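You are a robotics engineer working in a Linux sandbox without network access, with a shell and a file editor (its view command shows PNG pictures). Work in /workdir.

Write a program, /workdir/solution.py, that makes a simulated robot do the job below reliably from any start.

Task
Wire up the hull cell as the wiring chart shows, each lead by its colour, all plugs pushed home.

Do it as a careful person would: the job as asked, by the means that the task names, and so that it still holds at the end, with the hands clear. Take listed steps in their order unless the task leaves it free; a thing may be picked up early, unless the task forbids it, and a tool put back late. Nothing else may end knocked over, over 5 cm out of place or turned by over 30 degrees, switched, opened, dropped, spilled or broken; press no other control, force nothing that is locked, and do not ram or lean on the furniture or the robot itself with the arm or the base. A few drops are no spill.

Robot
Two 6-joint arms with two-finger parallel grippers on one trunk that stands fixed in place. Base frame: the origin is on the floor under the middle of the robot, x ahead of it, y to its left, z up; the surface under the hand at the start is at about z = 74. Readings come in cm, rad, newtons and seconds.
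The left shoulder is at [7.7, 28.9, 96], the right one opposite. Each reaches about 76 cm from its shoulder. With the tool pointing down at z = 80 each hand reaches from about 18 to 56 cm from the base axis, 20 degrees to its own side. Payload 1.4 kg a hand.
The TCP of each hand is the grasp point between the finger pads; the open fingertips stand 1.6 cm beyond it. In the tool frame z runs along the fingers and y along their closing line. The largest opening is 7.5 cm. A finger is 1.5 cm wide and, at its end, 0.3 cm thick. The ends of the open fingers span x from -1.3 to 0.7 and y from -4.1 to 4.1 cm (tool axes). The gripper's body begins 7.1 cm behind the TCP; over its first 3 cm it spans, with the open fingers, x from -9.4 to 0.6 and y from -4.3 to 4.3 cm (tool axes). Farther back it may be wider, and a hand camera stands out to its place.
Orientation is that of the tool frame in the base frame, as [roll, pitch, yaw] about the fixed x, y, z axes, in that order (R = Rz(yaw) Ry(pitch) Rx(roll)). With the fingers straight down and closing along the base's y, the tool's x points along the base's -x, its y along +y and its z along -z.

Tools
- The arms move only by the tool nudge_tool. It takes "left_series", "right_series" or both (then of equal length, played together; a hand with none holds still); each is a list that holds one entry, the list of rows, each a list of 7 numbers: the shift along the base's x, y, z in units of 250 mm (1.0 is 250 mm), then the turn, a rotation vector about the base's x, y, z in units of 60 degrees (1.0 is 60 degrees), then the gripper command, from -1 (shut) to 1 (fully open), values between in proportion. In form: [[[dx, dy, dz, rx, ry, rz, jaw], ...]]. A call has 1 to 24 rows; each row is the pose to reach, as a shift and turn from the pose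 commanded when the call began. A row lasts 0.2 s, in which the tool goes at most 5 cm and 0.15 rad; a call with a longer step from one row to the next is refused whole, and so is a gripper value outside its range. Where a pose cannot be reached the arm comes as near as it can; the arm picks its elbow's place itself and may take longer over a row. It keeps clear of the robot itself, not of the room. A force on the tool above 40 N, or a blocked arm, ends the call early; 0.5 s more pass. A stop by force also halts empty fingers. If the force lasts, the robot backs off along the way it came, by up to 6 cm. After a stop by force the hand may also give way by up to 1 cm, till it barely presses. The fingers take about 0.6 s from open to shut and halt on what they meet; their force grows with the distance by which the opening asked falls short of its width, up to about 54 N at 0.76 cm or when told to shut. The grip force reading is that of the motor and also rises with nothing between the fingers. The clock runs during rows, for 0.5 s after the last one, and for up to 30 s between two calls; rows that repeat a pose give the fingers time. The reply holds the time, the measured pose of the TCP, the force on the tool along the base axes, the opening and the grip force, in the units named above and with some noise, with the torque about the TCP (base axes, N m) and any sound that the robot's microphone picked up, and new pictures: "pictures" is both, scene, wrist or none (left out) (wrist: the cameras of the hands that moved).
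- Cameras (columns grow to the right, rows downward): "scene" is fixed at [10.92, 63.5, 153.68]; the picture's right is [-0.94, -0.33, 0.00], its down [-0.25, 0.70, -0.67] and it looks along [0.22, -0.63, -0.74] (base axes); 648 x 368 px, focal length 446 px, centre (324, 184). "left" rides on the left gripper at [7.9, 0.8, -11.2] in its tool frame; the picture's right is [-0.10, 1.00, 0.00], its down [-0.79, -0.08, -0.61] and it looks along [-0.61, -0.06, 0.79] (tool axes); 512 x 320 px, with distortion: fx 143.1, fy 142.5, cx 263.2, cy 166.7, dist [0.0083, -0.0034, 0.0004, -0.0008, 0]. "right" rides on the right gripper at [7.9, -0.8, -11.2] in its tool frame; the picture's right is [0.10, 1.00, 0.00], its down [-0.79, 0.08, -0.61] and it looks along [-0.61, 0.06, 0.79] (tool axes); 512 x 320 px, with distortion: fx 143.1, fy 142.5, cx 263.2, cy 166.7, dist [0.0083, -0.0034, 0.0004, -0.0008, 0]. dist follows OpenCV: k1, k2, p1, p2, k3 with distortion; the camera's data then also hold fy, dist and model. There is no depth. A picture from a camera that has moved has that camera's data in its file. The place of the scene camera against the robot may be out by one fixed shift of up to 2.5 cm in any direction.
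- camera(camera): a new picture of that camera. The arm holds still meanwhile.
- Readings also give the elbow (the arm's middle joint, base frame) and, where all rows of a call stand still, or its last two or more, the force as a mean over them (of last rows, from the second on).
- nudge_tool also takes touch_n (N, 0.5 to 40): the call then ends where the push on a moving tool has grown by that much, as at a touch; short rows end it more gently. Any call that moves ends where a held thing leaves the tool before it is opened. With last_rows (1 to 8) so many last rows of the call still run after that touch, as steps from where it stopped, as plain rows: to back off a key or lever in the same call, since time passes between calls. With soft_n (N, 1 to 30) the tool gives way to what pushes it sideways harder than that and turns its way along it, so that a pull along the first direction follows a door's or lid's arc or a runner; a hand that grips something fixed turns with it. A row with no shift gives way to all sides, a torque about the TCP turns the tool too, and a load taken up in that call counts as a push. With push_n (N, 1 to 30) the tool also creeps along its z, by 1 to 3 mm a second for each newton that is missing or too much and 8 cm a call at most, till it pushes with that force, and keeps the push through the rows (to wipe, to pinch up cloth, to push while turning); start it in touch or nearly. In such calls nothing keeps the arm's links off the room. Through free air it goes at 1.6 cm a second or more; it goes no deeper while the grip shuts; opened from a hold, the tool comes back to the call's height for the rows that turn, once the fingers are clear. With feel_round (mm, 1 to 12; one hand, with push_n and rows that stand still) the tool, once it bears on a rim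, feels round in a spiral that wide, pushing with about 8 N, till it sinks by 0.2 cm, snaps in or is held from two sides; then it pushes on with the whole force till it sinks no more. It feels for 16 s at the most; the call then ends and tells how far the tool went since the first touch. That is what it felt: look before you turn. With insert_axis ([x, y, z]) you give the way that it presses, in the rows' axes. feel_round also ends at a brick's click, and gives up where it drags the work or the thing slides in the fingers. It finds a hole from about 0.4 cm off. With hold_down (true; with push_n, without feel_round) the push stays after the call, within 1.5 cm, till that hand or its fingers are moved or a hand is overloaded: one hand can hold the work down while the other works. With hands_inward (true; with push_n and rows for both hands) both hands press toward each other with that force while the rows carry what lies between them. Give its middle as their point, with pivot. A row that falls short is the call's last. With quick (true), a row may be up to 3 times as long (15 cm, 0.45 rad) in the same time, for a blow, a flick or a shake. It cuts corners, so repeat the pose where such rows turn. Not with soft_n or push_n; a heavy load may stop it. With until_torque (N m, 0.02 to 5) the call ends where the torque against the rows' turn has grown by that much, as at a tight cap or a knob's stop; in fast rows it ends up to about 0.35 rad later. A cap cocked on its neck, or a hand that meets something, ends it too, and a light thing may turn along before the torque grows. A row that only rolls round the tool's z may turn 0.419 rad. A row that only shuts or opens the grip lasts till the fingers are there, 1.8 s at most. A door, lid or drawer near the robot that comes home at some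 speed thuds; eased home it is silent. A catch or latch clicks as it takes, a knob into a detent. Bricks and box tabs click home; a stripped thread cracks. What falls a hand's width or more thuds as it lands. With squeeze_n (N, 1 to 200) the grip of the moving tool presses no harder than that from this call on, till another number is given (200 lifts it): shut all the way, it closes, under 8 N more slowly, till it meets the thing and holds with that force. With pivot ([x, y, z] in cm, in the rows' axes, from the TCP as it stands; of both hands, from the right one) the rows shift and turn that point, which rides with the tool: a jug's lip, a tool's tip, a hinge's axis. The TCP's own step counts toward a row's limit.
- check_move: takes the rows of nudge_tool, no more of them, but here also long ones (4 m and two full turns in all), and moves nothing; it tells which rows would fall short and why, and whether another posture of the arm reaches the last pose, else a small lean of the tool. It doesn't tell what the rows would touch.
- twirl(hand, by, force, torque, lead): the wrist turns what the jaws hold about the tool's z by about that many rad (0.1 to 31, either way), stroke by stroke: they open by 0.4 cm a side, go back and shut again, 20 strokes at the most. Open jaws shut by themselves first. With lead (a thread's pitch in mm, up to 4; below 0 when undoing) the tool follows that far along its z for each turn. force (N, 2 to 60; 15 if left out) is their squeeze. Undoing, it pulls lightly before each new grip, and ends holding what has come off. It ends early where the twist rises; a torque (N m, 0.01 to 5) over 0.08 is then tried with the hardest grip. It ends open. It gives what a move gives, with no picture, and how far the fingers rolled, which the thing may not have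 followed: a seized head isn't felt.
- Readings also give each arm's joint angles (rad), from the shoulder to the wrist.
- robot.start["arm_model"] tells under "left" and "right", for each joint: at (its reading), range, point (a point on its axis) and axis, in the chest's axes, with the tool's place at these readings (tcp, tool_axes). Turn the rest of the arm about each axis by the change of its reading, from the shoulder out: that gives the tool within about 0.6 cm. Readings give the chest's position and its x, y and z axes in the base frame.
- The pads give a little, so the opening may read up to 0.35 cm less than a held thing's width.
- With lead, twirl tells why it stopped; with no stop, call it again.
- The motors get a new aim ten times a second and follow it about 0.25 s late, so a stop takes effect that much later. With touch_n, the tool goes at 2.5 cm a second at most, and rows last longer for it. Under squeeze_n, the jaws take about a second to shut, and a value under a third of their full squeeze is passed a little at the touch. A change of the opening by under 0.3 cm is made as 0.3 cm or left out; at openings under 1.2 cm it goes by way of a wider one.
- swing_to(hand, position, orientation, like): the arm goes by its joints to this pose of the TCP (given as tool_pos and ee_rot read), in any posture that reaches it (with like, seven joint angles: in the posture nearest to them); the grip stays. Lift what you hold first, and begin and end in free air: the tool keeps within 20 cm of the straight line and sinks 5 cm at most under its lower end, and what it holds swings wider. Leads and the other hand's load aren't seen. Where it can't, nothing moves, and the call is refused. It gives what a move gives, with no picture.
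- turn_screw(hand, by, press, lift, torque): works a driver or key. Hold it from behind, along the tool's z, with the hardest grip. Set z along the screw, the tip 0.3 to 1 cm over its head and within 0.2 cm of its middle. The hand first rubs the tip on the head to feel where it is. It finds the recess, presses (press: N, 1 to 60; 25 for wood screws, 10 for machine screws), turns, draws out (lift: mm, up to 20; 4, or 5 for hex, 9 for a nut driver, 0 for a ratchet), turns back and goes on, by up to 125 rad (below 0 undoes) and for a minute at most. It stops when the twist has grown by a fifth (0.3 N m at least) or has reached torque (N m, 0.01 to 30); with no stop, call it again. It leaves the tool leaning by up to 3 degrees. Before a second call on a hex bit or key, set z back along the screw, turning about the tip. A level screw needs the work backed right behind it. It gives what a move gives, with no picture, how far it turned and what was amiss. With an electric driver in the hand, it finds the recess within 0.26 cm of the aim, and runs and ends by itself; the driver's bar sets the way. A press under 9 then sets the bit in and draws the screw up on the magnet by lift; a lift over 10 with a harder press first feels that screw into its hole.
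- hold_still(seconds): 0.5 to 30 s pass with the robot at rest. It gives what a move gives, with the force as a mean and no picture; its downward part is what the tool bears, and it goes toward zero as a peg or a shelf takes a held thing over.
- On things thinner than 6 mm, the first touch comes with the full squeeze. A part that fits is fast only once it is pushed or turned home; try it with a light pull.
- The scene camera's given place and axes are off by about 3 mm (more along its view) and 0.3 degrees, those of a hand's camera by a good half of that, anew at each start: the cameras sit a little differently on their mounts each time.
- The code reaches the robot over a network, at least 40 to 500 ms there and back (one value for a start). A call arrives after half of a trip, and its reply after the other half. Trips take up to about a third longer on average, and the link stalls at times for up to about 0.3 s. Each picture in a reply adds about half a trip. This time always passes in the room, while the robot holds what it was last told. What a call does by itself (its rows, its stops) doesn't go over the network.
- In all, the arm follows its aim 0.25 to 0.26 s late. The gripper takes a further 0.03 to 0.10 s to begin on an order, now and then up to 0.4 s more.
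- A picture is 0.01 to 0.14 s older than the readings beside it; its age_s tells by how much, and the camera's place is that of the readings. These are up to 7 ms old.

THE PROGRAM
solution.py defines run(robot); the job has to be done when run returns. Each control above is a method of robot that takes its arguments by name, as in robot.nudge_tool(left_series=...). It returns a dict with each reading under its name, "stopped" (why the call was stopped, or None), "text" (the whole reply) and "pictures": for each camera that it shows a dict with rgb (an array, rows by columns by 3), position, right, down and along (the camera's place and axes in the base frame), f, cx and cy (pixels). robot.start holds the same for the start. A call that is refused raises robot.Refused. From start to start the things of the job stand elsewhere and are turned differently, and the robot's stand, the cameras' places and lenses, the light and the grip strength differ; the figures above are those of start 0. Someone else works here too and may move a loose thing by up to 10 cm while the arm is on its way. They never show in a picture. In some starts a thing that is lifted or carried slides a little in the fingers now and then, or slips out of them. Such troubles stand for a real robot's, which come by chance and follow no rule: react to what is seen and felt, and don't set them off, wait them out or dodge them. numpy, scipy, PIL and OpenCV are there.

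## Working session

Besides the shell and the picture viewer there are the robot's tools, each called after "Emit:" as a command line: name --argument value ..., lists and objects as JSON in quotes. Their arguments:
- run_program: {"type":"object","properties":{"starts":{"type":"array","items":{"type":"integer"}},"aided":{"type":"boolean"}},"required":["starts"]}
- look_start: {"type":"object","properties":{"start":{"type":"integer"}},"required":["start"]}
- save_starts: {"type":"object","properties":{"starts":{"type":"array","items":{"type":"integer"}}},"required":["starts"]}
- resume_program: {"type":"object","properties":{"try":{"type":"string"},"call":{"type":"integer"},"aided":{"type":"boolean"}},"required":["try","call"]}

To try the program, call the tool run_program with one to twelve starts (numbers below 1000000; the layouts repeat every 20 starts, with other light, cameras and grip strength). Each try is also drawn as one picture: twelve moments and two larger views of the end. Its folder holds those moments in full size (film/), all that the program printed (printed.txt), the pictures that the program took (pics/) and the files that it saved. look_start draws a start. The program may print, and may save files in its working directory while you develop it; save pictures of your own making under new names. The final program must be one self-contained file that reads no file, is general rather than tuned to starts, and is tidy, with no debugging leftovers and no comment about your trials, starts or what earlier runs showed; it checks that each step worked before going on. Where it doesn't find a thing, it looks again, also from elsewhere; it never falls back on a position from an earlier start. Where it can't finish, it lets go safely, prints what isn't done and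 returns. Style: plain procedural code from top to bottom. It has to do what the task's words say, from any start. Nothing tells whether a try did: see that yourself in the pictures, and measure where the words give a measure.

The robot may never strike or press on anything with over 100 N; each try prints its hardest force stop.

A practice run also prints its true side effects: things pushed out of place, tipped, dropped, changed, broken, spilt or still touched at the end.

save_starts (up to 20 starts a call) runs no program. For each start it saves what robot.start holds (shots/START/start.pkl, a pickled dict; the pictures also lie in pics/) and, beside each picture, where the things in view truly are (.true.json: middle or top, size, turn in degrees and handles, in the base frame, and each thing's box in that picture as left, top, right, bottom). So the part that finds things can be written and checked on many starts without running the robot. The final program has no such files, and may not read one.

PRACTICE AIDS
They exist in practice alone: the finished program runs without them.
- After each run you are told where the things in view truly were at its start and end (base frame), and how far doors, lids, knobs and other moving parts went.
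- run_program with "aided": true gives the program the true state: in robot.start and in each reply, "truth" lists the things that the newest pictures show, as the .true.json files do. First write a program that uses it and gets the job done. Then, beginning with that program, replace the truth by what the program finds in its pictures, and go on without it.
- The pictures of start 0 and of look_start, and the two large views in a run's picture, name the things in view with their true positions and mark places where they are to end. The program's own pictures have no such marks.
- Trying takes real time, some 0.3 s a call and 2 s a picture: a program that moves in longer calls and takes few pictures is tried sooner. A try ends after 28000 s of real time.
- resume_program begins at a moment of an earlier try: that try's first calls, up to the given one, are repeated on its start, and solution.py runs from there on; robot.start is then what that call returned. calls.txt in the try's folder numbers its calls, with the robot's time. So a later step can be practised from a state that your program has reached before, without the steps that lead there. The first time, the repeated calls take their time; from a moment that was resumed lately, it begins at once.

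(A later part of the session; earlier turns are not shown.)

```bash
cd /workdir; ls runs/060_start130 | head; ls runs/060_start130/film; ls runs/060_start130/pics | wc -l; grep -n -i "stop" runs/060_start130/calls.txt | cut -c1-220 | head -60; head -c 1500 runs/060_start130/calls.txt
```

```text
calls.txt
film
film.png
pics
printed.txt
solution.py
00_0s.png
01_36s.png
02_76s.png
03_124s.png
04_179s.png
05_250s.png
06_392s.png
07_551s.png
08_716s.png
09_846s.png
10_991s.png
11_1103s.png
158
1 3.8 s nudge_tool
2 6.2 s nudge_tool
3 6.3 s camera
4 9.7 s nudge_tool
5 9.8 s camera
6 11.8 s nudge_tool
7 11.9 s camera
8 14.9 s nudge_tool
9 15.0 s camera
10 18.0 s nudge_tool
11 18.2 s camera
12 21.2 s nudge_tool
13 21.3 s camera
14 24.4 s nudge_tool
15 24.4 s camera
16 30.1 s nudge_tool
17 32.1 s nudge_tool
18 36.3 s nudge_tool
19 36.4 s camera
20 39.8 s nudge_tool
21 39.9 s camera
22 42.1 s nudge_tool
23 42.2 s camera
24 45.3 s nudge_tool
25 45.4 s camera
26 48.2 s nudge_tool
27 48.3 s camera
28 51.6 s nudge_tool
29 51.7 s camera
30 54.8 s nudge_tool
31 54.9 s camera
32 61.6 s nudge_tool
33 62.6 s nudge_tool
34 62.8 s camera
35 67.8 s nudge_tool
36 71.7 s nudge_tool
37 71.8 s camera
38 76.3 s nudge_tool
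39 80.2 s nudge_tool
40 80.2 s camera
41 83.9 s nudge_tool
42 84.0 s camera
43 87.0 s nudge_tool
44 88.2 s nudge_tool
45 88.3 s camera
46 92.5 s nudge_tool
47 96.1 s nudge_tool
48 100.5 s nudge_tool
49 103.3 s nudge_tool
50 104.5 s nudge_tool
51 105.9 s nudge_tool
52 109.2 s nudge_tool
53 110.4 s nudge_tool
54 115.4 s nudge_tool
55 116.8 s nudge_tool
56 118.6 s nudge_tool
57 118.7 s camera
58 124.2 s nudge_tool
59 128.4 s nudge_tool
60 128.5 s camera
61 130.9 s nudge_tool
62 132.1 s nudge_tool
63 132.2 s camera
64 136.7 s nudge_tool
65 141.1 s nudge_tool
66 143.5 s nudge_tool
67 144.7 s nudge_tool
68 146.2 s nudge_tool
69 149.0 s nudge_tool
70 150.2 s nudge_tool
71 154.6 s nudge_tool
72 156.0 s nudge_tool
73 157.8 s nudge_tool
74 157.9 s camera
75 161.9 s nudge_tool
76 
```

View /workdir/runs/060_start130/film.png

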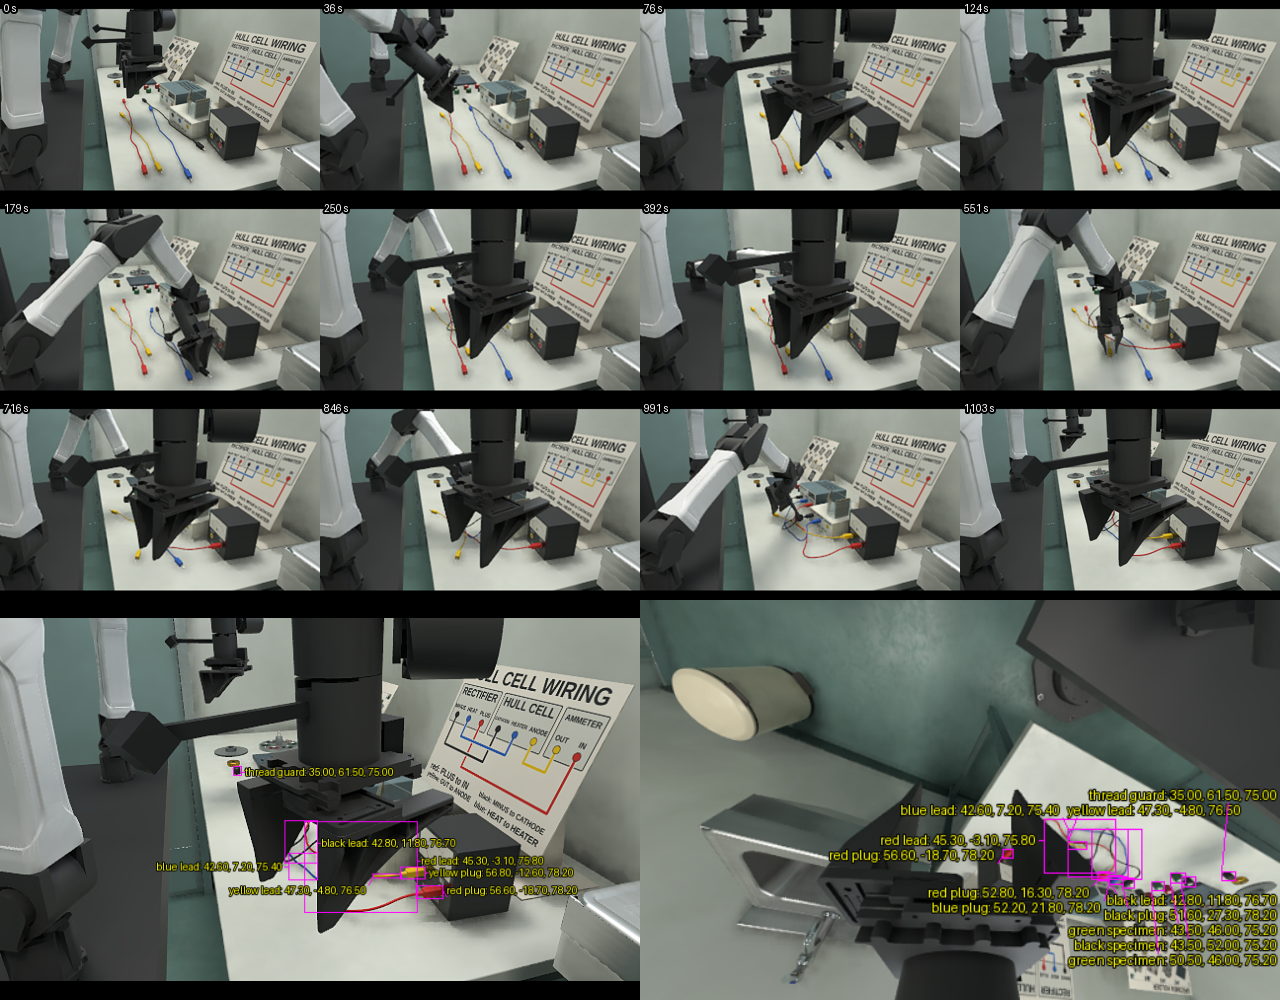

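View /workdir/runs/060_start130/film/06_392s.png

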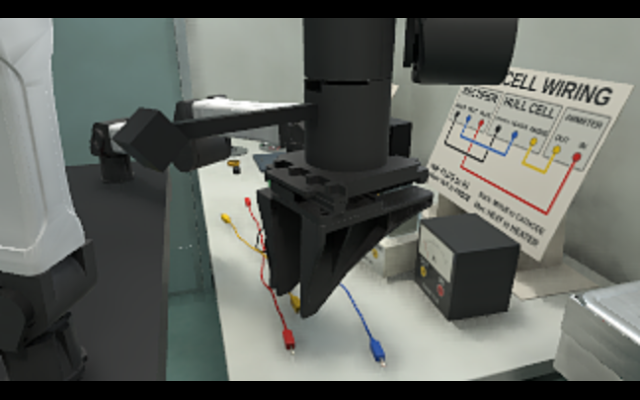

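```bash
cd /workdir; sed -n 95,215p runs/060_start130/calls.txt | awk '{printf "%s:%s:%s ", $1,$2,substr($4,1,1)} END{print ""}'; ls runs/060_start130/pics | head -80 | tr '\n' ' '; cat dev/p1.py
```

```text
95:205.2:n 96:208.6:n 97:212.0:n 98:214.6:n 99:216.8:n 100:219.0:n 101:221.2:n 102:222.6:n 103:224.1:n 104:229.8:n 105:231.4:n 106:236.0:n 107:236.1:c 108:239.0:n 109:239.1:c 110:242.0:n 111:242.1:c 112:244.5:n 113:245.7:n 114:245.8:c 115:250.0:n 116:253.6:n 117:258.1:n 118:260.3:n 119:261.7:n 120:263.5:n 121:269.2:n 122:270.4:n 123:270.5:c 124:276.7:n 125:278.1:n 126:278.2:c 127:280.9:n 128:282.2:n 129:282.3:c 130:286.4:n 131:290.8:n 132:294.1:n 133:295.4:n 134:297.0:n 135:299.8:n 136:301.0:n 137:302.0:n 138:302.1:c 139:304.0:n 140:305.4:n 141:309.0:n 142:309.1:c 143:313.1:n 144:316.6:n 145:320.0:n 146:322.6:n 147:326.0:n 148:328.6:n 149:332.0:n 150:334.6:n 151:336.8:n 152:339.0:n 153:341.3:n 154:343.7:n 155:345.9:n 156:348.3:n 157:350.5:n 158:352.9:n 159:355.1:n 160:357.3:n 161:358.7:n 162:360.1:n 163:365.9:n 164:371.1:n 165:372.5:n 166:373.8:n 167:375.3:n 168:376.7:n 169:378.4:n 170:380.1:n 171:381.8:n 172:383.7:n 173:385.1:n 174:386.6:n 175:388.4:n 176:389.8:n 177:391.6:n 178:393.2:n 179:394.8:n 180:397.1:n 181:398.6:n 182:400.2:n 183:401.7:n 184:403.6:n 185:405.2:n 186:406.5:n 187:408.0:n 188:409.1:n 189:410.5:n 190:412.1:n 191:413.4:n 192:414.9:n 193:416.7:n 194:418.2:n 195:419.8:n 196:421.7:n 197:423.1:n 198:424.7:n 199:426.0:n 200:428.9:n 201:430.6:n 202:432.1:n 203:433.5:n 204:435.0:n 205:437.9:n 206:441.1:n 207:448.0:n 208:452.2:n 209:456.3:n 210:456.4:c 211:458.9:n 212:460.1:n 213:460.2:c 214:464.5:n 215:469.0:n 
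000_left.json 000_left.png 000_right.json 000_right.png 000_scene.json 000_scene.png 004_left.json 004_left.png 006_left.json 006_left.png 009_left.json 009_left.png 011_left.json 011_left.png 014_left.json 014_left.png 016_left.json 016_left.png 019_left.json 019_left.png 025_right.json 025_right.png 027_right.json 027_right.png 030_right.json 030_right.png 032_right.json 032_right.png 035_right.json 035_right.png 037_right.json 037_right.png 040_right.json 040_right.png 044_right.json 044_right.png 048_left.json 048_left.png 052_right.json 052_right.png 055_right.json 055_right.png 058_right.json 058_right.png 074_right.json 074_right.png 078_left.json 078_left.png 082_left.json 082_left.png 096_left.json 096_left.png 099_right.json 099_right.png 103_right.json 103_right.png 114_right.json 114_right.png 120_right.json 120_right.png 136_left.json 136_left.png 138_left.json 138_left.png 140_left.json 140_left.png 143_left.json 143_left.png 154_left.json 154_left.png 158_left.json 158_left.png 161_left.json 161_left.png 171_left.json 171_left.png 175_left.json 175_left.png 250_right.json 250_right.png from lib import *
import json,os
# p1.py RUN t0 t1 [step] [cols] : wrist pictures of a tidy run between two times
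run=sys.argv[1];t0,t1=map(float,sys.argv[2:4]);step=int(sys.argv[4]) if len(sys.argv)>4 else 1
C=[l.split() for l in open(f'/workdir/runs/{run}/calls.txt')];cams=[(int(c[0]),float(c[1])) for c in C if len(c)>3 and c[3]=='camera']
F=[f for f in sorted(glob.glob(f'/workdir/runs/{run}/pics/*.png'),key=lambda f:int(os.path.basename(f).split('_')[0])) if not os.path.basename(f).startswith('000')]
ims=[]
for (n,t),f in [x for x in zip(cams,F) if t0<=x[0][1]<=t1][::step][:20]:
    a=cv2.imread(f)[::-1,::-1];a=(255*(a/255.)**.75).astype(np.uint8)[40:,56:456]
    ims.append(label(np.ascontiguousarray(a),'%d %.0fs %s'%(n,t,os.path.basename(f)[:-4])))
print(len(cams),len(F),len(ims));sheet(ims,4)
```

```bash
cd /workdir; cat parts/f_motion.py parts/k_run.py
```

```text
# ---------------------------------------------------------------- moving

class Trouble(Exception):
    """A step didn't work."""


def joints_for(job, hand, goal, near=None, margin=0.04):
    """The readings at which the tool truly is at goal, or None if it is out of reach."""
    arm, errors = job["arms"][hand], job["state"][arm_part(hand)]
    offsets = errors[:6] + arm["slack"]
    if near is None:
        away = goal[:3, 3] - 15 * goal[:3, 2] - arm["points"][0]
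        near = np.array([-SIDE[hand] * np.arctan2(away[1], away[0]), 0.6, 1.2, 0.6, np.pi / 2, 0]) - offsets
    joints = solve(arm, shifted(goal, -errors[6:]), near + offsets)
    if joints is None or np.minimum(joints - offsets - arm["low"], arm["high"] - joints + offsets).min() < margin:
        return None
    return joints - offsets


def pose_at(job, hand, joints):
    return true_pose(job, hand, joints + job["arms"][hand]["slack"], job["state"])


@functools.cache
def hand_points(gap):
    """Points all over the fingers, the gripper's body, the wrist and the camera, in the tool frame."""
    gap, shares = max(gap, 2 * HALF), np.linspace(0, 1, 6)[:, None]
    fingers = [a + shares * (b - a) for part in finger_shape(gap) for a, b in itertools.combinations(part, 2)]
    body = list(itertools.product(np.linspace(-9.4, 0.6, 5), np.linspace(-4.6, 4.6, 5), (-7.1, -10.1)))
    wrist = [circle(z, 3.8, 8)[:, ::-1] - (4.4, 0, 0) for z in (-13, -17, -21)]
    camera = list(itertools.product((4.5, 7.2, 9.9), (-2, 0, 2), (-10.3, -13.3)))
    return np.vstack(fingers + [body, camera] + wrist)


def obstacles(job, hand):
    """Boxes that a hand has to keep out of."""
    plugs = [(seated_pose(job, socket), (-BODY - SLEEVE - 1, -HALF, -HALF), (BODY, HALF, HALF))
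             for socket in job["plugged"]]
    other = (tool_pose(job, OTHER[hand]), (-10, -5, -24), (10, 5, 2))
    return device_boxes(job) + plugs + [SLAB, other]


def clearance(tool, points, boxes):
    return min(box_distance(carry(tool, points), box).min() for box in boxes)


def deck_gap(job, hand, joints):
    """The hand's distance from the deck as the robot reckons it; the robot won't go where there is none."""
    return clearance(forward(job["arms"][hand], joints)[0], hand_points(2 * HALF), [SLAB])


def line_to(job, hand, start, goal, joints, margin=0.02):
    """Joint angles along a straight line of the tool, or None."""
    step = difference(goal, start)
    count = int(max(np.linalg.norm(step[:3]) / 2, np.linalg.norm(step[3:]) / 0.1)) + 1
    path = []
    for share in np.arange(1, count + 1) / count:
        joints = joints_for(job, hand, between(start, goal, share), joints, margin)
        if joints is None:
            return None
        path.append(joints)
    return path


def sweep_to(start, goal):
    """Joint angles along a straight line of the joints."""
    count = int(np.abs(goal - start).sum() / 0.08) + 1
    return list(start + (goal - start) * (np.arange(1, count + 1) / count)[:, None])


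def route(job, hand, goal, room):
    """A short path to goal that leaves room to everything known and doesn't stretch the held lead."""
    arm, start = job["arms"][hand], tool_pose(job, hand)
    end = joints_for(job, hand, goal, margin=0.02)
    if end is None:
        return None
    points, boxes, held = hand_points(arm["opening"]), obstacles(job, hand), arm["held"]
    if held:
        points = np.vstack([points, carry(held["grip"], [(x, 0, -HALF) for x in (-BODY, BODY, BODY + PIN)])])
    ends = [(frame[:3, 3], clearance(frame, points, boxes), carry(frame, points)[:, 2].min() - TABLE)
            for frame in (start, goal)]
    least_gap = min(0.7, deck_gap(job, hand, arm["joints"]) - 0.1)

    def is_clear(path):
        for joints in path or []:
            tool = pose_at(job, hand, joints)
            if deck_gap(job, hand, joints) < least_gap:
                return False
            gain = [0.15 * np.linalg.norm(tool[:3, 3] - place) - 0.2 for place, _, _ in ends]
            if clearance(tool, points, boxes) < min(room, ends[0][1] + gain[0], ends[1][1] + gain[1]):
                return False
            if carry(tool, points)[:, 2].min() - TABLE < min(6.0, ends[0][2] + gain[0], ends[1][2] + gain[1]):
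                return False
            if held and held["anchor"] is not None:
                if np.linalg.norm(tool[:3, 3] - held["anchor"]) > max(held["range"], *(
                        np.linalg.norm(place - held["anchor"]) + 1 for place, _, _ in ends)):
                    return False
        return path is not None

    path = line_to(job, hand, start, goal, arm["joints"])
    if is_clear(path):
        return path
    for x, height, inward in itertools.product((30, 36), (0, 84, 88, 93, 99, 105), (0, 0.5, 1)):
        ways = [shifted(frame, (inward * (x - frame[0, 3]), 0, max(height - frame[2, 3], 0)))
                for frame in (start, goal)]
        rise = line_to(job, hand, start, ways[0], arm["joints"], 0)
        fall = line_to(job, hand, goal, ways[1], end, 0)
        if is_clear(rise) and is_clear(fall):
            for across in (line_to(job, hand, *ways, rise[-1]), sweep_to(rise[-1], fall[-1])):
                if is_clear(across):
                    return rise + across + fall[::-1] + [end]
    return None


def nudge(job, hand, steps, **options):
    """Send rows given as shifts and rotation vectors from the pose now commanded."""
    jaw = np.clip(job["arms"][hand]["opening"] / 3.75 - 1, -1, 1)
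    rows = [np.r_[step[:3] / 25, step[3:] / (60 * DEG), jaw].tolist() for step in steps]
    try:
        take_in(job, job["robot"].nudge_tool(**{hand + "_series": [rows]}, **options))
    except job["robot"].Refused as refusal:
        raise Trouble("a move was refused: " + str(refusal)) from refusal
    why = job["reply"]["stopped"] or next((key for key in job["reply"] if "out of reach" in key), None)
    if why:
        job["arms"][hand].update(aim=job["arms"][hand]["joints"], stopped=True)
        raise Trouble(str(why))


def drive(job, hand, aims):
    """Give the joints these aims one after another."""
    arm = job["arms"][hand]
    aims = list(np.clip(aims, arm["low"] + 0.025, arm["high"] - 0.025))
    rows, frames = [arm["aim"]], [forward(arm, arm["aim"])[0]]
    for aim in aims + aims[-1:]:
        step, last = difference(forward(arm, aim)[0], frames[-1]), rows[-1]
        count = int(max(np.linalg.norm(step[:3]) / 4.5, np.linalg.norm(step[3:]) / 0.135,
                        abs(aim[2] - last[2]) / (0.03 + 0.04 * aim[2] ** 2))) + 1    # a stretched arm swings easily
        rows += [last + (aim - last) * k / count for k in range(1, count + 1)]
        frames += [forward(arm, row)[0] for row in rows[-count:]]
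    for first in range(0, len(rows) - 1, 24):
        nudge(job, hand, [difference(frame, frames[first]) for frame in frames[first + 1:first + 25]])
    arm["aim"] = aims[-1]


def follow(job, hand, path):
    """Run along joint angles; each joint is aimed past its goal by what friction and play will take."""
    arm = job["arms"][hand]
    aims, joints, lead = [], arm["joints"] + arm["lash"], np.clip(arm["aim"] - arm["joints"], -FRICTION, FRICTION)
    for goal in path:
        moves = np.abs(goal - joints) > 0.0015
        lead = np.where(moves, np.sign(goal - joints) * (FRICTION + BACKLASH), lead)
        joints = np.where(moves, goal, joints)
        aims.append(joints + lead)
    drive(job, hand, aims)
    note("lag", hand, (arm["aim"] - arm["joints"]) * 1e3)


def slide(job, hand, goal):
    """Go in a straight line, as far as it is in reach."""
    start = tool_pose(job, hand)
    for share in (1, 0.8, 0.6, 0.4):
        path = line_to(job, hand, start, between(start, goal, share), job["arms"][hand]["joints"], 0)
        if path is not None:
            return follow(job, hand, path)
    return None


def travel(job, hand, goal):
    path = route(job, hand, goal, 2.0) or route(job, hand, goal, 1.0) or route(job, hand, goal, 0.2)
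    if path is None:
        raise Trouble("there is no clear way")
    follow(job, hand, path)
    job["arms"][hand]["droop"] *= 0.5
    if distance_between(tool_pose(job, hand), goal) > 3:
        job["arms"][hand]["stopped"] = True
        raise Trouble("the hand didn't get there")


def shake(job, hand, middle, rows, ramp):
    """Aim at middle with a slight, dying shake that frees the joints of their friction.

    The joints swing against one another, so that the tool itself hardly does.
    """
    arm, count = job["arms"][hand], np.arange(rows)
    slope = jacobian(arm, middle)[1][:3] * [[1], [1], [2]]
    swings = [FRICTION * (first, 1, *rest) for first, *rest in itertools.product((1, -1), repeat=5)]
    swing = min(swings, key=lambda swing: np.linalg.norm(slope @ swing))
    shares, sizes = np.minimum((count + 1) / ramp, 1), np.linspace(3.0, 0.4, rows) * (-1) ** count
    aims = [arm["aim"] + (middle - arm["aim"]) * share + size * swing for share, size in zip(shares, sizes)]
    drive(job, hand, aims + [middle])


def find_aim(job, hand):
    """After a stop it isn't known what the joints aim at. In free air, shaken loose, they show it."""
    arm = job["arms"][hand]
    if arm["stopped"]:
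        shake(job, hand, arm["aim"], 11, 1)
        say("AIM", hand, (arm["aim"] - arm["joints"]) * 1e3)
        arm.update(aim=arm["joints"], stopped=bool(arm["held"]))


def settle(job, hand, goal, tolerance):
    """Bring the tool exactly to a nearby goal in free air, and learn how far the joints droop there."""
    arm = job["arms"][hand]
    joints = joints_for(job, hand, goal, arm["joints"], 0)
    if joints is None:
        raise Trouble("a pose is out of reach")
    if distance_between(tool_pose(job, hand), goal) > 3:
        slide(job, hand, goal)
    for _ in range(3):
        shake(job, hand, joints + arm["droop"], 13, 4)
        arm["droop"] = np.clip(arm["droop"] + 0.6 * (joints - arm["joints"]), -2 * FRICTION, 2 * FRICTION)
        note("settle", hand, difference(goal, tool_pose(job, hand))[:3], arm["droop"] * 1e3)
        if distance_between(tool_pose(job, hand), goal) < tolerance:
            return
    if distance_between(tool_pose(job, hand), goal) > 1:
        raise Trouble("the hand didn't get there")


def set_fingers(job, hand, opening, squeeze=200):
    job["arms"][hand]["opening"] = opening
    nudge(job, hand, [np.zeros(6)] * 3, squeeze_n=squeeze)


def look(job, hand, search=()):
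    """Take a picture with a hand's camera, and learn from the sockets that it shows."""
    if job["arms"][hand]["joints"][2] < 1.3:
        take_in(job, job["robot"].hold_still(seconds=0.8))
    view = job["view"] = new_view(job, hand, job["robot"].camera(camera=hand)["pictures"][hand])
    sight_sockets(job, view, search)
    seen(job, view)
    return view


# ---------------------------------------------------------------- the job

def free_hand(job, step):
    """After a step that failed: lay down what the hand still holds, open it and lift it clear."""
    hand, arm = step["hand"], job["arms"][step["hand"]]
    for attempt in range(4):
        try:
            tool = tool_pose(job, hand)
            if arm["held"] and attempt < 3 and clearance(tool, hand_points(2 * HALF), device_boxes(job)) < 4:
                slide(job, hand, shifted(tool, (-5, 0, 1)))
            if arm["held"] and arm["gap"] > 0.9 and attempt < 2:
                rise(job, hand, 82)
                put_down(job, hand, arm["held"]["from"] if attempt else place_for(job, step))
            if arm["held"]:
                expect_plug(job, arm["held"]["colour"], tool[:3, 3])
                arm["held"] = None
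            if arm["opening"] < 3:
                set_fingers(job, hand, max(arm["gap"] + 1.5, 3.2))
            rise(job, hand)
            return
        except Trouble as trouble:
            print("While freeing the", hand, "hand:", trouble)


def take_step(job, step):
    hand, colour, socket = step["hand"], step["plug"]["colour"], None
    try:
        closer = go_to_plug(job, step)
        if closer is None:
            return
        step = dict(closer, hoist=step.get("hoist"))
        tell(job, step)
        place = None if step["socket"] else place_for(job, step)
        pick(job, step)
        mark(job, "picked")
        draw_through(job, hand, place)
        socket = step["socket"]
        if socket:
            if step["hoist"]:
                hoist(job, hand, socket)
            plug_in(job, hand, socket)
            for plug in loose_plugs(job, colour):    # the cord has moved it
                forget(job, plug)
        else:
            job["leads"][colour]["shifts"] += 1
            put_down(job, hand, place)
    except Trouble as trouble:
        say("TROUBLE", trouble)
        job["misses"].append(dict(step, socket=socket))
        free_hand(job, step)


def check_plugs(job):
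    """Look at the plugs in their sockets, and strike out those that are seen not to be there."""
    unseen, empty = set(job["plugged"]), []
    body = np.array(list(itertools.product((-1.3, -0.7, -0.1), (-0.3, 0.3), [0])))
    for (ahead, side), device in itertools.product(((-7, 0), (-9, 7), (-9, -7)), DEVICES):
        if unseen & set(sockets_of(device)):
            frame = device_pose(job["state"], device) @ pose((ahead, side, 14))
            view = look_from(job, hand_for(job, frame[1, 3]), hand_pose(frame[:3, 3], heading(frame), 5 * DEG))
            if view:
                track_device(job, view, device)
                view = without_shadows(dict(view, covers=hand_covers(view)))
                for socket in sorted(unseen):
                    points = carry(seated_pose(job, socket), body)
                    tone = sample(view["tone"][SOCKETS[socket][1]], pixels_of(view, points)).mean()
                    note("check", socket, tone, in_sight(job, view, points, 32).all())
                    if tone > 0.6 and in_sight(job, view, points, 40).all():
                        unseen.remove(socket)
                    empty += [socket] * bool(tone < 0.4 and in_sight(job, view, points, 28).all())
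    job["plugged"] -= {socket for socket in unseen if empty.count(socket) > 1}
    say("checked", unseen, empty)


def take_stock(job):
    """Find all plugs. The leads that lie nearest to the devices are to come first,
    so that cords are drawn over one another as little as may be."""
    find_edges(job)
    for _ in range(18):
        missing = [colour for colour in CHART if is_missing(job, colour)]
        if missing:
            search(job, missing)
    job["order"].sort(key=lambda colour: -np.mean([plug["pose"][0, 3] for plug in loose_plugs(job, colour)] or [50]))
    ys = [plug["pose"][1, 3] for plug in job["loose"]] + [socket_pose(job["state"], socket)[1, 3] for socket in SOCKETS]
    xs = [plug["pose"][0, 3] for plug in job["loose"]]
    job["edges"] = [min(job["edges"][0], *xs, 30), min(job["edges"][1], *ys)]
    job["span"] = min(ys), max(ys)    # where the table is known to be free
    find_caught(job)
    for lead in job["leads"].values():
        lead["looks"] = 0
    say("stock", job["order"], len(job["stations"]), [(p["colour"], p["pose"][:2, 3].round().tolist()) for p in job["loose"]])


def wire_up(job):
    """Plug in lead after lead, searching for a plug wherever one is missing."""
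    for _ in range(200):
        mark(job, "step")
        if not leads_in_order(job):
            check_plugs(job)
            if not leads_in_order(job):
                return
        colours = leads_in_order(job)
        missing = [colour for colour in colours if is_missing(job, colour) and job["leads"][colour]["looks"] < 20]
        urgent = colours[0] in missing and job["leads"][colours[0]]["looks"] < 8
        step = None if urgent else plan(job)
        lost = [colour for colour in missing if job["leads"][colour]["looks"] > 5 + 2 * job["leads"][colour]["tugs"]
                and not loose_plugs(job, colour)]
        if lost:
            tug(job, lost[0], None)
        elif step and step["hand"] is None:
            tug(job, step["plug"]["colour"], step["plug"])
        elif step:
            tell(job, step)
            take_step(job, step)
        elif missing:
            say("search", missing, urgent)
            search(job, missing[:1] if urgent else missing)
        else:
            return



def run(robot):
    job = new_job(robot)
    try:
        survey(job)
        take_stock(job)
        wire_up(job)
    except Trouble as trouble:
        print("Had to stop:", trouble)
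    for hand in HANDS:
        try:
            park(job, hand)
        except Trouble as trouble:
            print("The", hand, "hand is not parked:", trouble)
    for socket, (device, colour, _) in SOCKETS.items():
        if socket not in job["plugged"]:
            print("Not done: there is no", colour, "plug in", socket, "of the", device)
        elif socket in job["wedged"]:
            print("Not done: the", colour, "plug in", socket, "of the", device, "is not pushed home")
    if len(job["plugged"] - job["wedged"]) == len(SOCKETS):
        print("All leads are wired as the chart shows, and each plug has snapped home.")
```

```bash
cd /workdir; cat runs/060_start130/pics/175_left.json; echo; cat runs/060_start130/pics/171_left.json; echo; PYTHONPATH=dev:$PYTHONPATH python dev/p1.py 060_start130 230 470 1; cat parts/j_insert.py; grep -n "def rise" -A22 parts/*.py; grep -n "def park" -A22 parts/*.py
```

```text
{"position": [32.82, 25.45, 80.64], "right": [-0.0491, 0.9971, 0.058], "down": [-0.0237, -0.0592, 0.998], "along": [0.9985, 0.0476, 0.0265], "f": 143.1, "cx": 263.2, "cy": 166.7, "fy": 142.5, "dist": [0.0083, -0.0034, 0.0004, -0.0008, 0], "model": "radial", "age_s": 0.035}
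{"position": [28.95, 25.17, 82.13], "right": [-0.0425, 0.9974, 0.0569], "down": [-0.0187, -0.0577, 0.9982], "along": [0.999, 0.0414, 0.0211], "f": 143.1, "cx": 263.2, "cy": 166.7, "fy": 142.5, "dist": [0.0083, -0.0034, 0.0004, -0.0008, 0], "model": "radial", "age_s": 0.037}
76 76 11
# ---------------------------------------------------------------- pushing a plug home

# Pitch and yaw about the pin, in degrees, that are tried when a plug wedges in its socket.
TWISTS = [(0, 0), (2.5, 0), (-2.5, 0), (0, 2.2), (0, -2.2), (5, 0), (-5, 0),
          (2.5, 2.2), (2.5, -2.2), (-2.5, -2.2), (-2.5, 2.2), (0, 4.4), (0, -4.4)]


def plugging_pose(job, hand, socket, place, twist=(0, 0)):
    """The tool's pose when the held plug lies along the socket's axis, at place from its seat."""
    tip = pose((BODY + PIN, 0, 0))
    plug = seated_pose(job, socket) @ tip @ pose(place, turn(np.r_[0, twist] * DEG)) @ inverse(tip)
    return plug @ inverse(job["arms"][hand]["held"]["grip"])


def pin_place(job, hand, socket):
    """How far the held plug's pin is from where it is when seated, in the device's axes."""
    plug = inverse(seated_pose(job, socket)) @ tool_pose(job, hand) @ job["arms"][hand]["held"]["grip"]
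    return carry(plug, (BODY + PIN, 0, 0)) - (BODY + PIN, 0, 0)


def press(job, hand, socket, place, force, rows=12, twist=(0, 0)):
    """Aim the joints so that with the pin at place they give just that force, and the plug stays straight."""
    arm = job["arms"][hand]
    joints = joints_for(job, hand, plugging_pose(job, hand, socket, place, twist), arm["joints"], 0)
    if joints is not None:
        tool, slope = jacobian(arm, joints)
        force = seated_pose(job, socket)[:3, :3] @ force
        lever = carry(tool @ arm["held"]["grip"], (BODY, 0, 0)) - tool[:3, 3]
        torque = slope.T @ np.r_[force, np.cross(lever, force)] / 100
        with contextlib.suppress(Trouble):    # a stop only ends this push
            shake(job, hand, joints + arm["droop"] + torque / STIFFNESS, rows, 2)
    check_hold(job, hand)
    return pin_place(job, hand, socket)


def standing_back(job, hand, socket, side, height):
    """The tool's pose with the pin some way before the socket, as far as the robot's deck leaves room."""
    for back in (6.4, 5.5, 4.7, 4.0, 3.4, 2.9):
        tool = plugging_pose(job, hand, socket, (-back, side, height))
        joints = joints_for(job, hand, tool, margin=-0.1)
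        room = clearance(tool, hand_points(2 * HALF), [SLAB])
        if room > 1.2 and (joints is None or deck_gap(job, hand, joints) > 1.2):
            break
    return tool


def stand_before(job, hand, socket, side, height):
    if distance_between(tool_pose(job, hand), standing_back(job, hand, socket, side, height)) > 2:
        travel(job, hand, standing_back(job, hand, socket, side, max(height, 3)))
    slide(job, hand, standing_back(job, hand, socket, side, height))
    check_hold(job, hand)


def sight_socket(job, hand, socket):
    """See the device's sockets and the held plug in one picture."""
    device, sighted = SOCKETS[socket][0], False
    stand_before(job, hand, socket, 0, -0.5)
    for side, height in ((0, -0.5), (7, 7), (-7, 7), (4, 12), (-4, 12), (0, -1.7)):
        with contextlib.suppress(Trouble):    # another place will do
            stand_before(job, hand, socket, side, height)
        check_hold(job, hand)
        view = look(job, hand)
        track_device(job, view, device)
        see_held(job, view)
        sighted |= sockets_seen(view, device) > 1
        say("sighted", side, height, sockets_seen(view, device), np.sqrt(np.diag(job["covariance"])[device_part(device)]) / (1, 1, DEG))
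        if sighted and is_known(job, device):
            break
    if not sighted:
        raise Trouble("the socket is not to be seen")


def line_up(job, hand, socket):
    """Bring the plug level before the socket, with the pin just clear of the panel."""
    if np.linalg.norm(pin_place(job, hand, socket)) < 3:
        slide(job, hand, standing_back(job, hand, socket, 0, 0))
    sight_socket(job, hand, socket)
    stand_before(job, hand, socket, 0, -0.5)
    settle(job, hand, plugging_pose(job, hand, socket, (-PIN - 1.2, 0, -2.0)), 0.5)
    see_held(job, look(job, hand))
    say("lined up", socket in job["view"]["sighting"][3], len(job["view"]["sighting"][3]))
    settle(job, hand, plugging_pose(job, hand, socket, (-PIN - 1.0, 0, 0)), 0.25)


def likeliest_spot(tried, spread):
    """Where the hole most likely is, given where the pin has stood on the panel."""
    spots = np.array(list(itertools.product(np.arange(-0.7, 0.71, 0.05), repeat=2)))
    chance = np.exp(-0.5 * ((spots / spread) ** 2).sum(1))
    for spot in tried:
        chance *= 1 - 0.9 * np.exp(-0.5 * ((spots - spot) ** 2).sum(1) / 0.15 ** 2)
    return spots[chance.argmax()]


def has_snapped(job):
    return any("snap" in sound for sound in job["sounds"])


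def find_hole(job, hand, socket):
    """Rub the pin lightly over the panel till a firmer push makes it sink in.

    Returns how deep the panel's face lies, and whether the pin is in.
    """
    tried, depths, target, lead, face = [], [], np.zeros(2), np.zeros(2), np.inf
    place = press(job, hand, socket, (0.3 - PIN, 0, 0), (1, 0, 0))
    for _ in range(12):
        lead = np.clip(lead + 0.6 * (target - place[1:]), -0.6, 0.6)
        place = press(job, hand, socket, (place[0] + 0.2, *(target + lead)), (1, 0, 0))
        pushed = press(job, hand, socket, place + (0.2, 0, 0), (12, 0, -3), 8)
        face = min(face, place[0])
        note("rub", target, lead, place, pushed)
        sunk = pushed[0] > min(face + 0.5, np.median(depths or [np.inf]) + 0.3)
        still = len(tried) > 1 and np.abs(place[1:] - tried[-2]).max() < 0.1
        stuck = still and min(pushed[0], *depths[-2:]) > face + 0.3
        if sunk or stuck or has_snapped(job):
            say("entered", len(tried), place, pushed)
            return face, True
        tried.append(place[1:])
        depths.append(pushed[0])
        target = likeliest_spot(tried, 0.2)
        if max(depths) > face + 0.5:    # the face lies nearer than it seemed, so the pin was in the hole there
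            target = tried.pop(np.argmax(depths))
            depths.remove(max(depths))
    return face, False


def push_home(job, hand, socket, face):
    """Push till the plug snaps in. Where it wedges, ease off, turn it a little about the pin and push again.

    Bearing down as well keeps a light device from sliding. If the hand sinks, the plug is turning in the fingers.
    """
    rounds = [((0, 0), (17, 21, 24))] + [(twist, (24,)) for twist in TWISTS[1:]]
    rounds += [(twist, (28,)) for twist in TWISTS[:5]]
    entry = place = pin_place(job, hand, socket)
    for twist, forces in rounds:
        if len(forces) == 1:
            place = press(job, hand, socket, place, (4, 0, 0), 7, twist)
        depth = place[0]
        for force in forces:
            if has_snapped(job):
                return
            depth, _, height = press(job, hand, socket, (depth + 0.2, *place[1:]), (force, 0, -10), 6, twist)
            say("push", twist, force, "SUNK" * bool(height < entry[2] - 0.55), depth - face, "SNAP" * has_snapped(job))
            if not 0.55 < depth - face < 2.4 or height < entry[2] - 0.55 or has_snapped(job):
                return
        place = np.r_[depth - 0.2, place[1:]]


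def draw_out(job, hand, socket, face):
    """Work the pin out of the socket without dragging the device along. Whether it is out."""
    place = pin_place(job, hand, socket)
    for force, twist in itertools.product(((-6, 0, 1.5), (-10, 0, -3)), TWISTS):
        if place[0] < face - 0.3:
            return True
        place = press(job, hand, socket, place - (0.3, 0, 0), force, 7, twist)
        say("pull", twist, force, place[0] - face)
    return False


def plug_in(job, hand, socket):
    """Carry the held plug to the socket, push it home and let go of it."""
    for _ in range(2):
        line_up(job, hand, socket)
        job["sounds"] = []
        face, entered = find_hole(job, hand, socket)
        if entered:
            push_home(job, hand, socket, face)
        say("snap" if has_snapped(job) else "NO snap", entered)
        place = press(job, hand, socket, pin_place(job, hand, socket) - (0.3, 0, 0), (0, 0, 0), 6)
        slid = max(place[0] - face - PIN - 0.2, 0)
        say("slid", place[0] - face)
        loosen_device(job, SOCKETS[socket][0], 0.1 + slid, (0.7 + 5 * slid + 2 * (not has_snapped(job))) * DEG)
        if has_snapped(job) or not draw_out(job, hand, socket, face):
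            job["plugged"].add(socket)
            job["wedged"] |= set() if has_snapped(job) else {socket}
            job["arms"][hand]["held"] = None
            set_fingers(job, hand, 3.0)
            slide(job, hand, shifted(tool_pose(job, hand), seated_pose(job, socket)[:3, :3] @ (-3, 0, 5)))
            return
    raise Trouble("the plug won't go in")


parts/g_survey.py:3:def rise(job, hand, height=84.0):
parts/g_survey.py-4-    """Lift the hand, slanting away from what stands close by."""
parts/g_survey.py-5-    tool, boxes = tool_pose(job, hand), obstacles(job, hand)
parts/g_survey.py-6-    points, up = hand_points(job["arms"][hand]["opening"]), height - tool[2, 3]
parts/g_survey.py-7-    if up > 1.5:
parts/g_survey.py-8-        goals = [shifted(tool, (slant * up, 0, up)) for slant in (0, 0.4, -0.4, 0.8, -0.8)]
parts/g_survey.py-9-        slide(job, hand, max(goals, key=lambda goal: min(
parts/g_survey.py-10-            [1.5] + [clearance(between(tool, goal, share), points, boxes) for share in (0.3, 0.6, 1)])))
parts/g_survey.py-11-    find_aim(job, hand)
parts/g_survey.py-12-
parts/g_survey.py-13-
parts/g_survey.py-14-def park(job, hand):
parts/g_survey.py-15-    if SIDE[hand] * tool_pose(job, hand)[1, 3] < 40 or tool_pose(job, hand)[2, 3] < 97:
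parts/g_survey.py-16-        rise(job, hand)
parts/g_survey.py-17-        travel(job, hand, hand_pose((27, 44 * SIDE[hand], 101), -20 * DEG * SIDE[hand]))
parts/g_survey.py-18-
parts/g_survey.py-19-
parts/g_survey.py-20-def look_from(job, hand, goal, search=()):
parts/g_survey.py-21-    """The view from goal, or None if the hand can't get there."""
parts/g_survey.py-22-    try:
parts/g_survey.py-23-        park(job, OTHER[hand])
parts/g_survey.py-24-        rise(job, hand)
parts/g_survey.py-25-        job["arms"][hand]["opening"] = 7.5
parts/g_survey.py:14:def park(job, hand):
parts/g_survey.py-15-    if SIDE[hand] * tool_pose(job, hand)[1, 3] < 40 or tool_pose(job, hand)[2, 3] < 97:
parts/g_survey.py-16-        rise(job, hand)
parts/g_survey.py-17-        travel(job, hand, hand_pose((27, 44 * SIDE[hand], 101), -20 * DEG * SIDE[hand]))
parts/g_survey.py-18-
parts/g_survey.py-19-
parts/g_survey.py-20-def look_from(job, hand, goal, search=()):
parts/g_survey.py-21-    """The view from goal, or None if the hand can't get there."""
parts/g_survey.py-22-    try:
parts/g_survey.py-23-        park(job, OTHER[hand])
parts/g_survey.py-24-        rise(job, hand)
parts/g_survey.py-25-        job["arms"][hand]["opening"] = 7.5
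parts/g_survey.py-26-        travel(job, hand, goal)
parts/g_survey.py-27-    except Trouble as trouble:
parts/g_survey.py-28-        note("look_from", trouble)
parts/g_survey.py-29-        return None
parts/g_survey.py-30-    return look(job, hand, search)
parts/g_survey.py-31-
parts/g_survey.py-32-
parts/g_survey.py-33-def survey(job):
parts/g_survey.py-34-    """Find the devices, and by the sight of their sockets from many postures how the arms truly stand."""
parts/g_survey.py-35-    prior, covariance, sightings = job["state"].copy(), job["covariance"], []
parts/g_survey.py-36-    for hand in HANDS:
```

View /workdir/tmp/a.png

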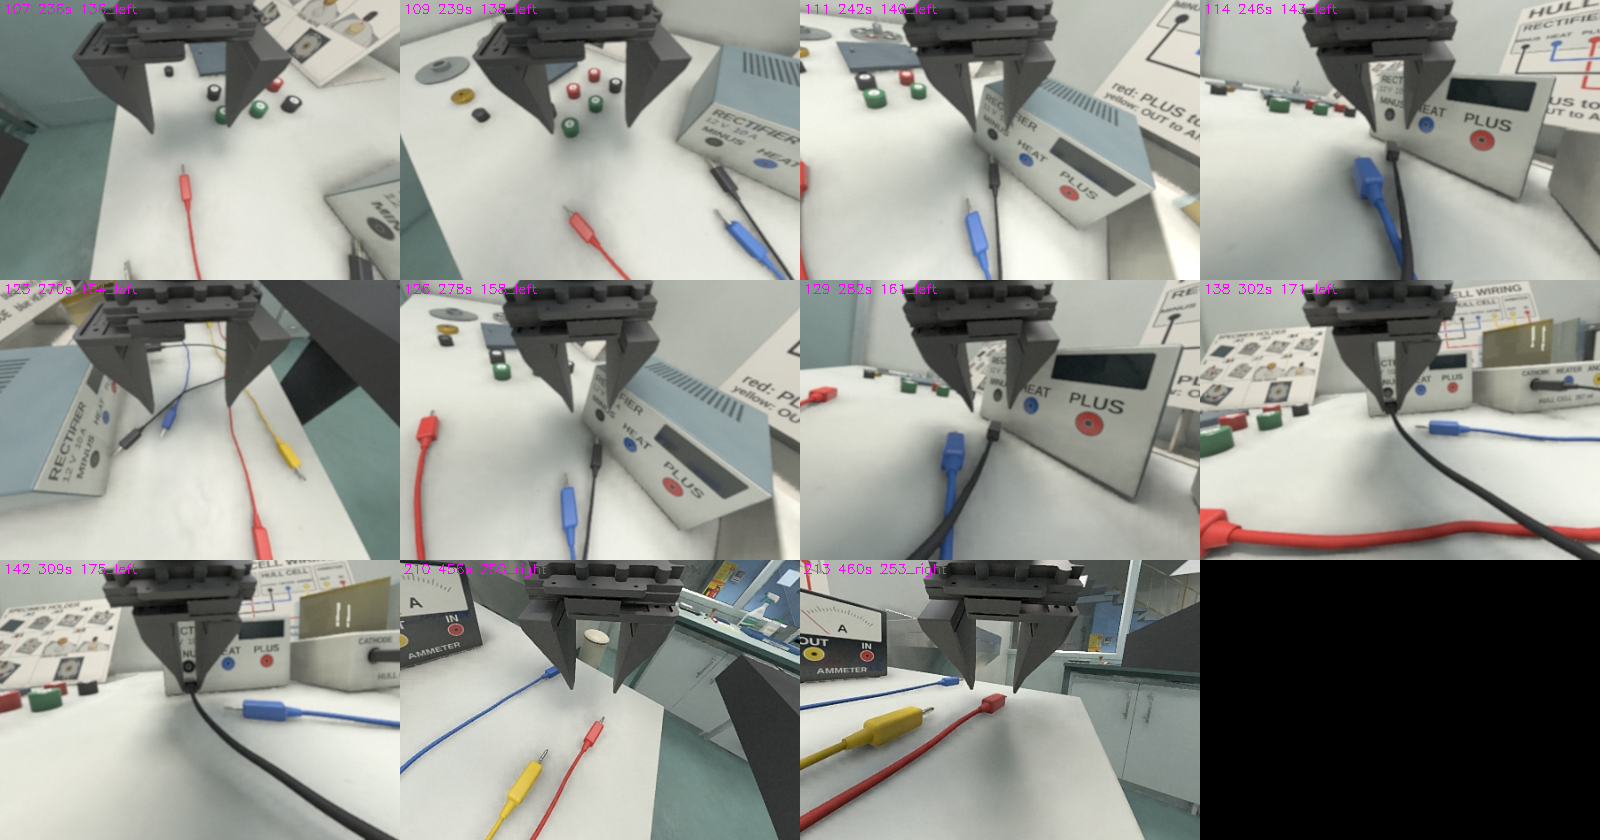

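```bash
cd /workdir; cat mk.sh; ls dev | tr '\n' ' '; cat dev/dbg_*.py 2>/dev/null | head -120; cat runs/060_start130/printed.txt | cut -c1-150
```

```text
#!/bin/bash
cd /workdir; cat parts/[a-y]_*.py dev/dbg.py dev/$1.py > solution.py; python -m py_compile solution.py
ba.py ba2.py ba3.py base.py c1.py c2.py dbg.py e1.py e2.py e3.py e4.py e40.py e41.py e42.py e5.py e50.py e51.py e52.py e70.py e71.py e72.py e73.py e74.py ed.py full.py h1.py h10.py h11.py h12.py h13.py h14.py h15.py h16.py h17.py h18.py h19.py h2.py h3.py h4.py h5.py h6.py h7.py h8.py h9.py ins.py k.sh kin.py lev.py lib.py m1.py m2.py m3.py m4.py m5.py m6.py m7.py m8.py mont.py n.sh p1.py p2.py p3.py r3.py r9.py reach.py s1.py s2.py s3.py sim1.py t1.py t10.py t11.py t12.py t13.py t14.py t15.py t16.py t17.py t18.py t19.py t2.py t20.py t21.py t22.py t23.py t24.py t25.py t26.py t27.py t28.py t29.py t3.py t30.py t31.py t4.py t40.py t41.py t5.py t6.py t7.py t8.py t9.py tr.py u1.py u2.py u3.py u4.py u5.py u6.py u7.py u8.py u9.py v1.py v2.py v3.py v4.py views.py vis.py x1.py x10.py x11.py x12.py x2.py x3.py x4.py x5.py x6.py x7.py x8.py x9.py While freeing the left hand: stopped in row 4 (left hand): the force on the tool passed its limit at 40 N (the readings are from after the stop); the 
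While freeing the left hand: stopped in row 4 (left hand): the force on the tool passed its limit at 40 N (the readings are from after the stop); the 
While freeing the left hand: stopped in row 5 (left hand): the force on the tool passed its limit at 40 N (the readings are from after the stop); the 
While freeing the left hand: stopped in row 4 (left hand): the force on the tool passed its limit at 40 N (the readings are from after the stop); the 
While freeing the left hand: stopped in row 4 (left hand): the force on the tool passed its limit at 40 N (the readings are from after the stop); the 
While freeing the left hand: stopped in row 7 (left hand): the force on the tool passed its limit at 40 N (the readings are from after the stop); the 
While freeing the left hand: stopped in row 5 (left hand): the force on the tool passed its limit at 40 N (the readings are from after the stop); the 
While freeing the left hand: stopped in row 5 (left hand): the force on the tool passed its limit at 40 N (the readings are from after the stop); the 
While freeing the left hand: stopped in row 5 (left hand): the force on the tool passed its limit at 40 N (the readings are from after the stop); the 
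While freeing the left hand: stopped in row 6 (left hand): the force on the tool passed its limit at 40 N (the readings are from after the stop); the 
While freeing the left hand: stopped in row 6 (left hand): the force on the tool passed its limit at 40 N (the readings are from after the stop); the 
While freeing the left hand: stopped in row 5 (left hand): the force on the tool passed its limit at 40 N (the readings are from after the stop); the 
While freeing the left hand: stopped in row 4 (left hand): the force on the tool passed its limit at 40 N (the readings are from after the stop); the 
While freeing the left hand: stopped in row 5 (left hand): the force on the tool passed its limit at 40 N (the readings are from after the stop); the 
While freeing the left hand: stopped in row 3 (left hand): the force on the tool passed its limit at 40 N (the readings are from after the stop); the 
While freeing the left hand: stopped in row 5 (left hand): the force on the tool passed its limit at 40 N (the readings are from after the stop); the 
While freeing the left hand: stopped in row 4 (left hand): the force on the tool passed its limit at 40 N (the readings are from after the stop); the 
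While freeing the left hand: stopped in row 5 (left hand): the force on the tool passed its limit at 40 N (the readings are from after the stop); the 
While freeing the left hand: stopped in row 6 (left hand): the force on the tool passed its limit at 40 N (the readings are from after the stop); the 
While freeing the left hand: stopped in row 5 (left hand): the force on the tool passed its limit at 40 N (the readings are from after the stop); the 
While freeing the left hand: stopped in row 7 (left hand): the force on the tool passed its limit at 40 N (the readings are from after the stop); the 
While freeing the left hand: stopped in row 5 (left hand): the force on the tool passed its limit at 40 N (the readings are from after the stop); the 
While freeing the left hand: stopped in row 5 (left hand): the force on the tool passed its limit at 40 N (the readings are from after the stop); the 
While freeing the left hand: stopped in row 4 (left hand): the force on the tool passed its limit at 40 N (the readings are from after the stop); the 
While freeing the left hand: stopped in row 6 (left hand): the force on the tool passed its limit at 40 N (the readings are from after the stop); the 
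While freeing the left hand: stopped in row 5 (left hand): the force on the tool passed its limit at 40 N (the readings are from after the stop); the 
While freeing the left hand: stopped in row 5 (left hand): the force on the tool passed its limit at 40 N (the readings are from after the stop); the 
While freeing the left hand: stopped in row 5 (left hand): the force on the tool passed its limit at 40 N (the readings are from after the stop); the 
All leads are wired as the chart shows, and each plug has snapped home.
```

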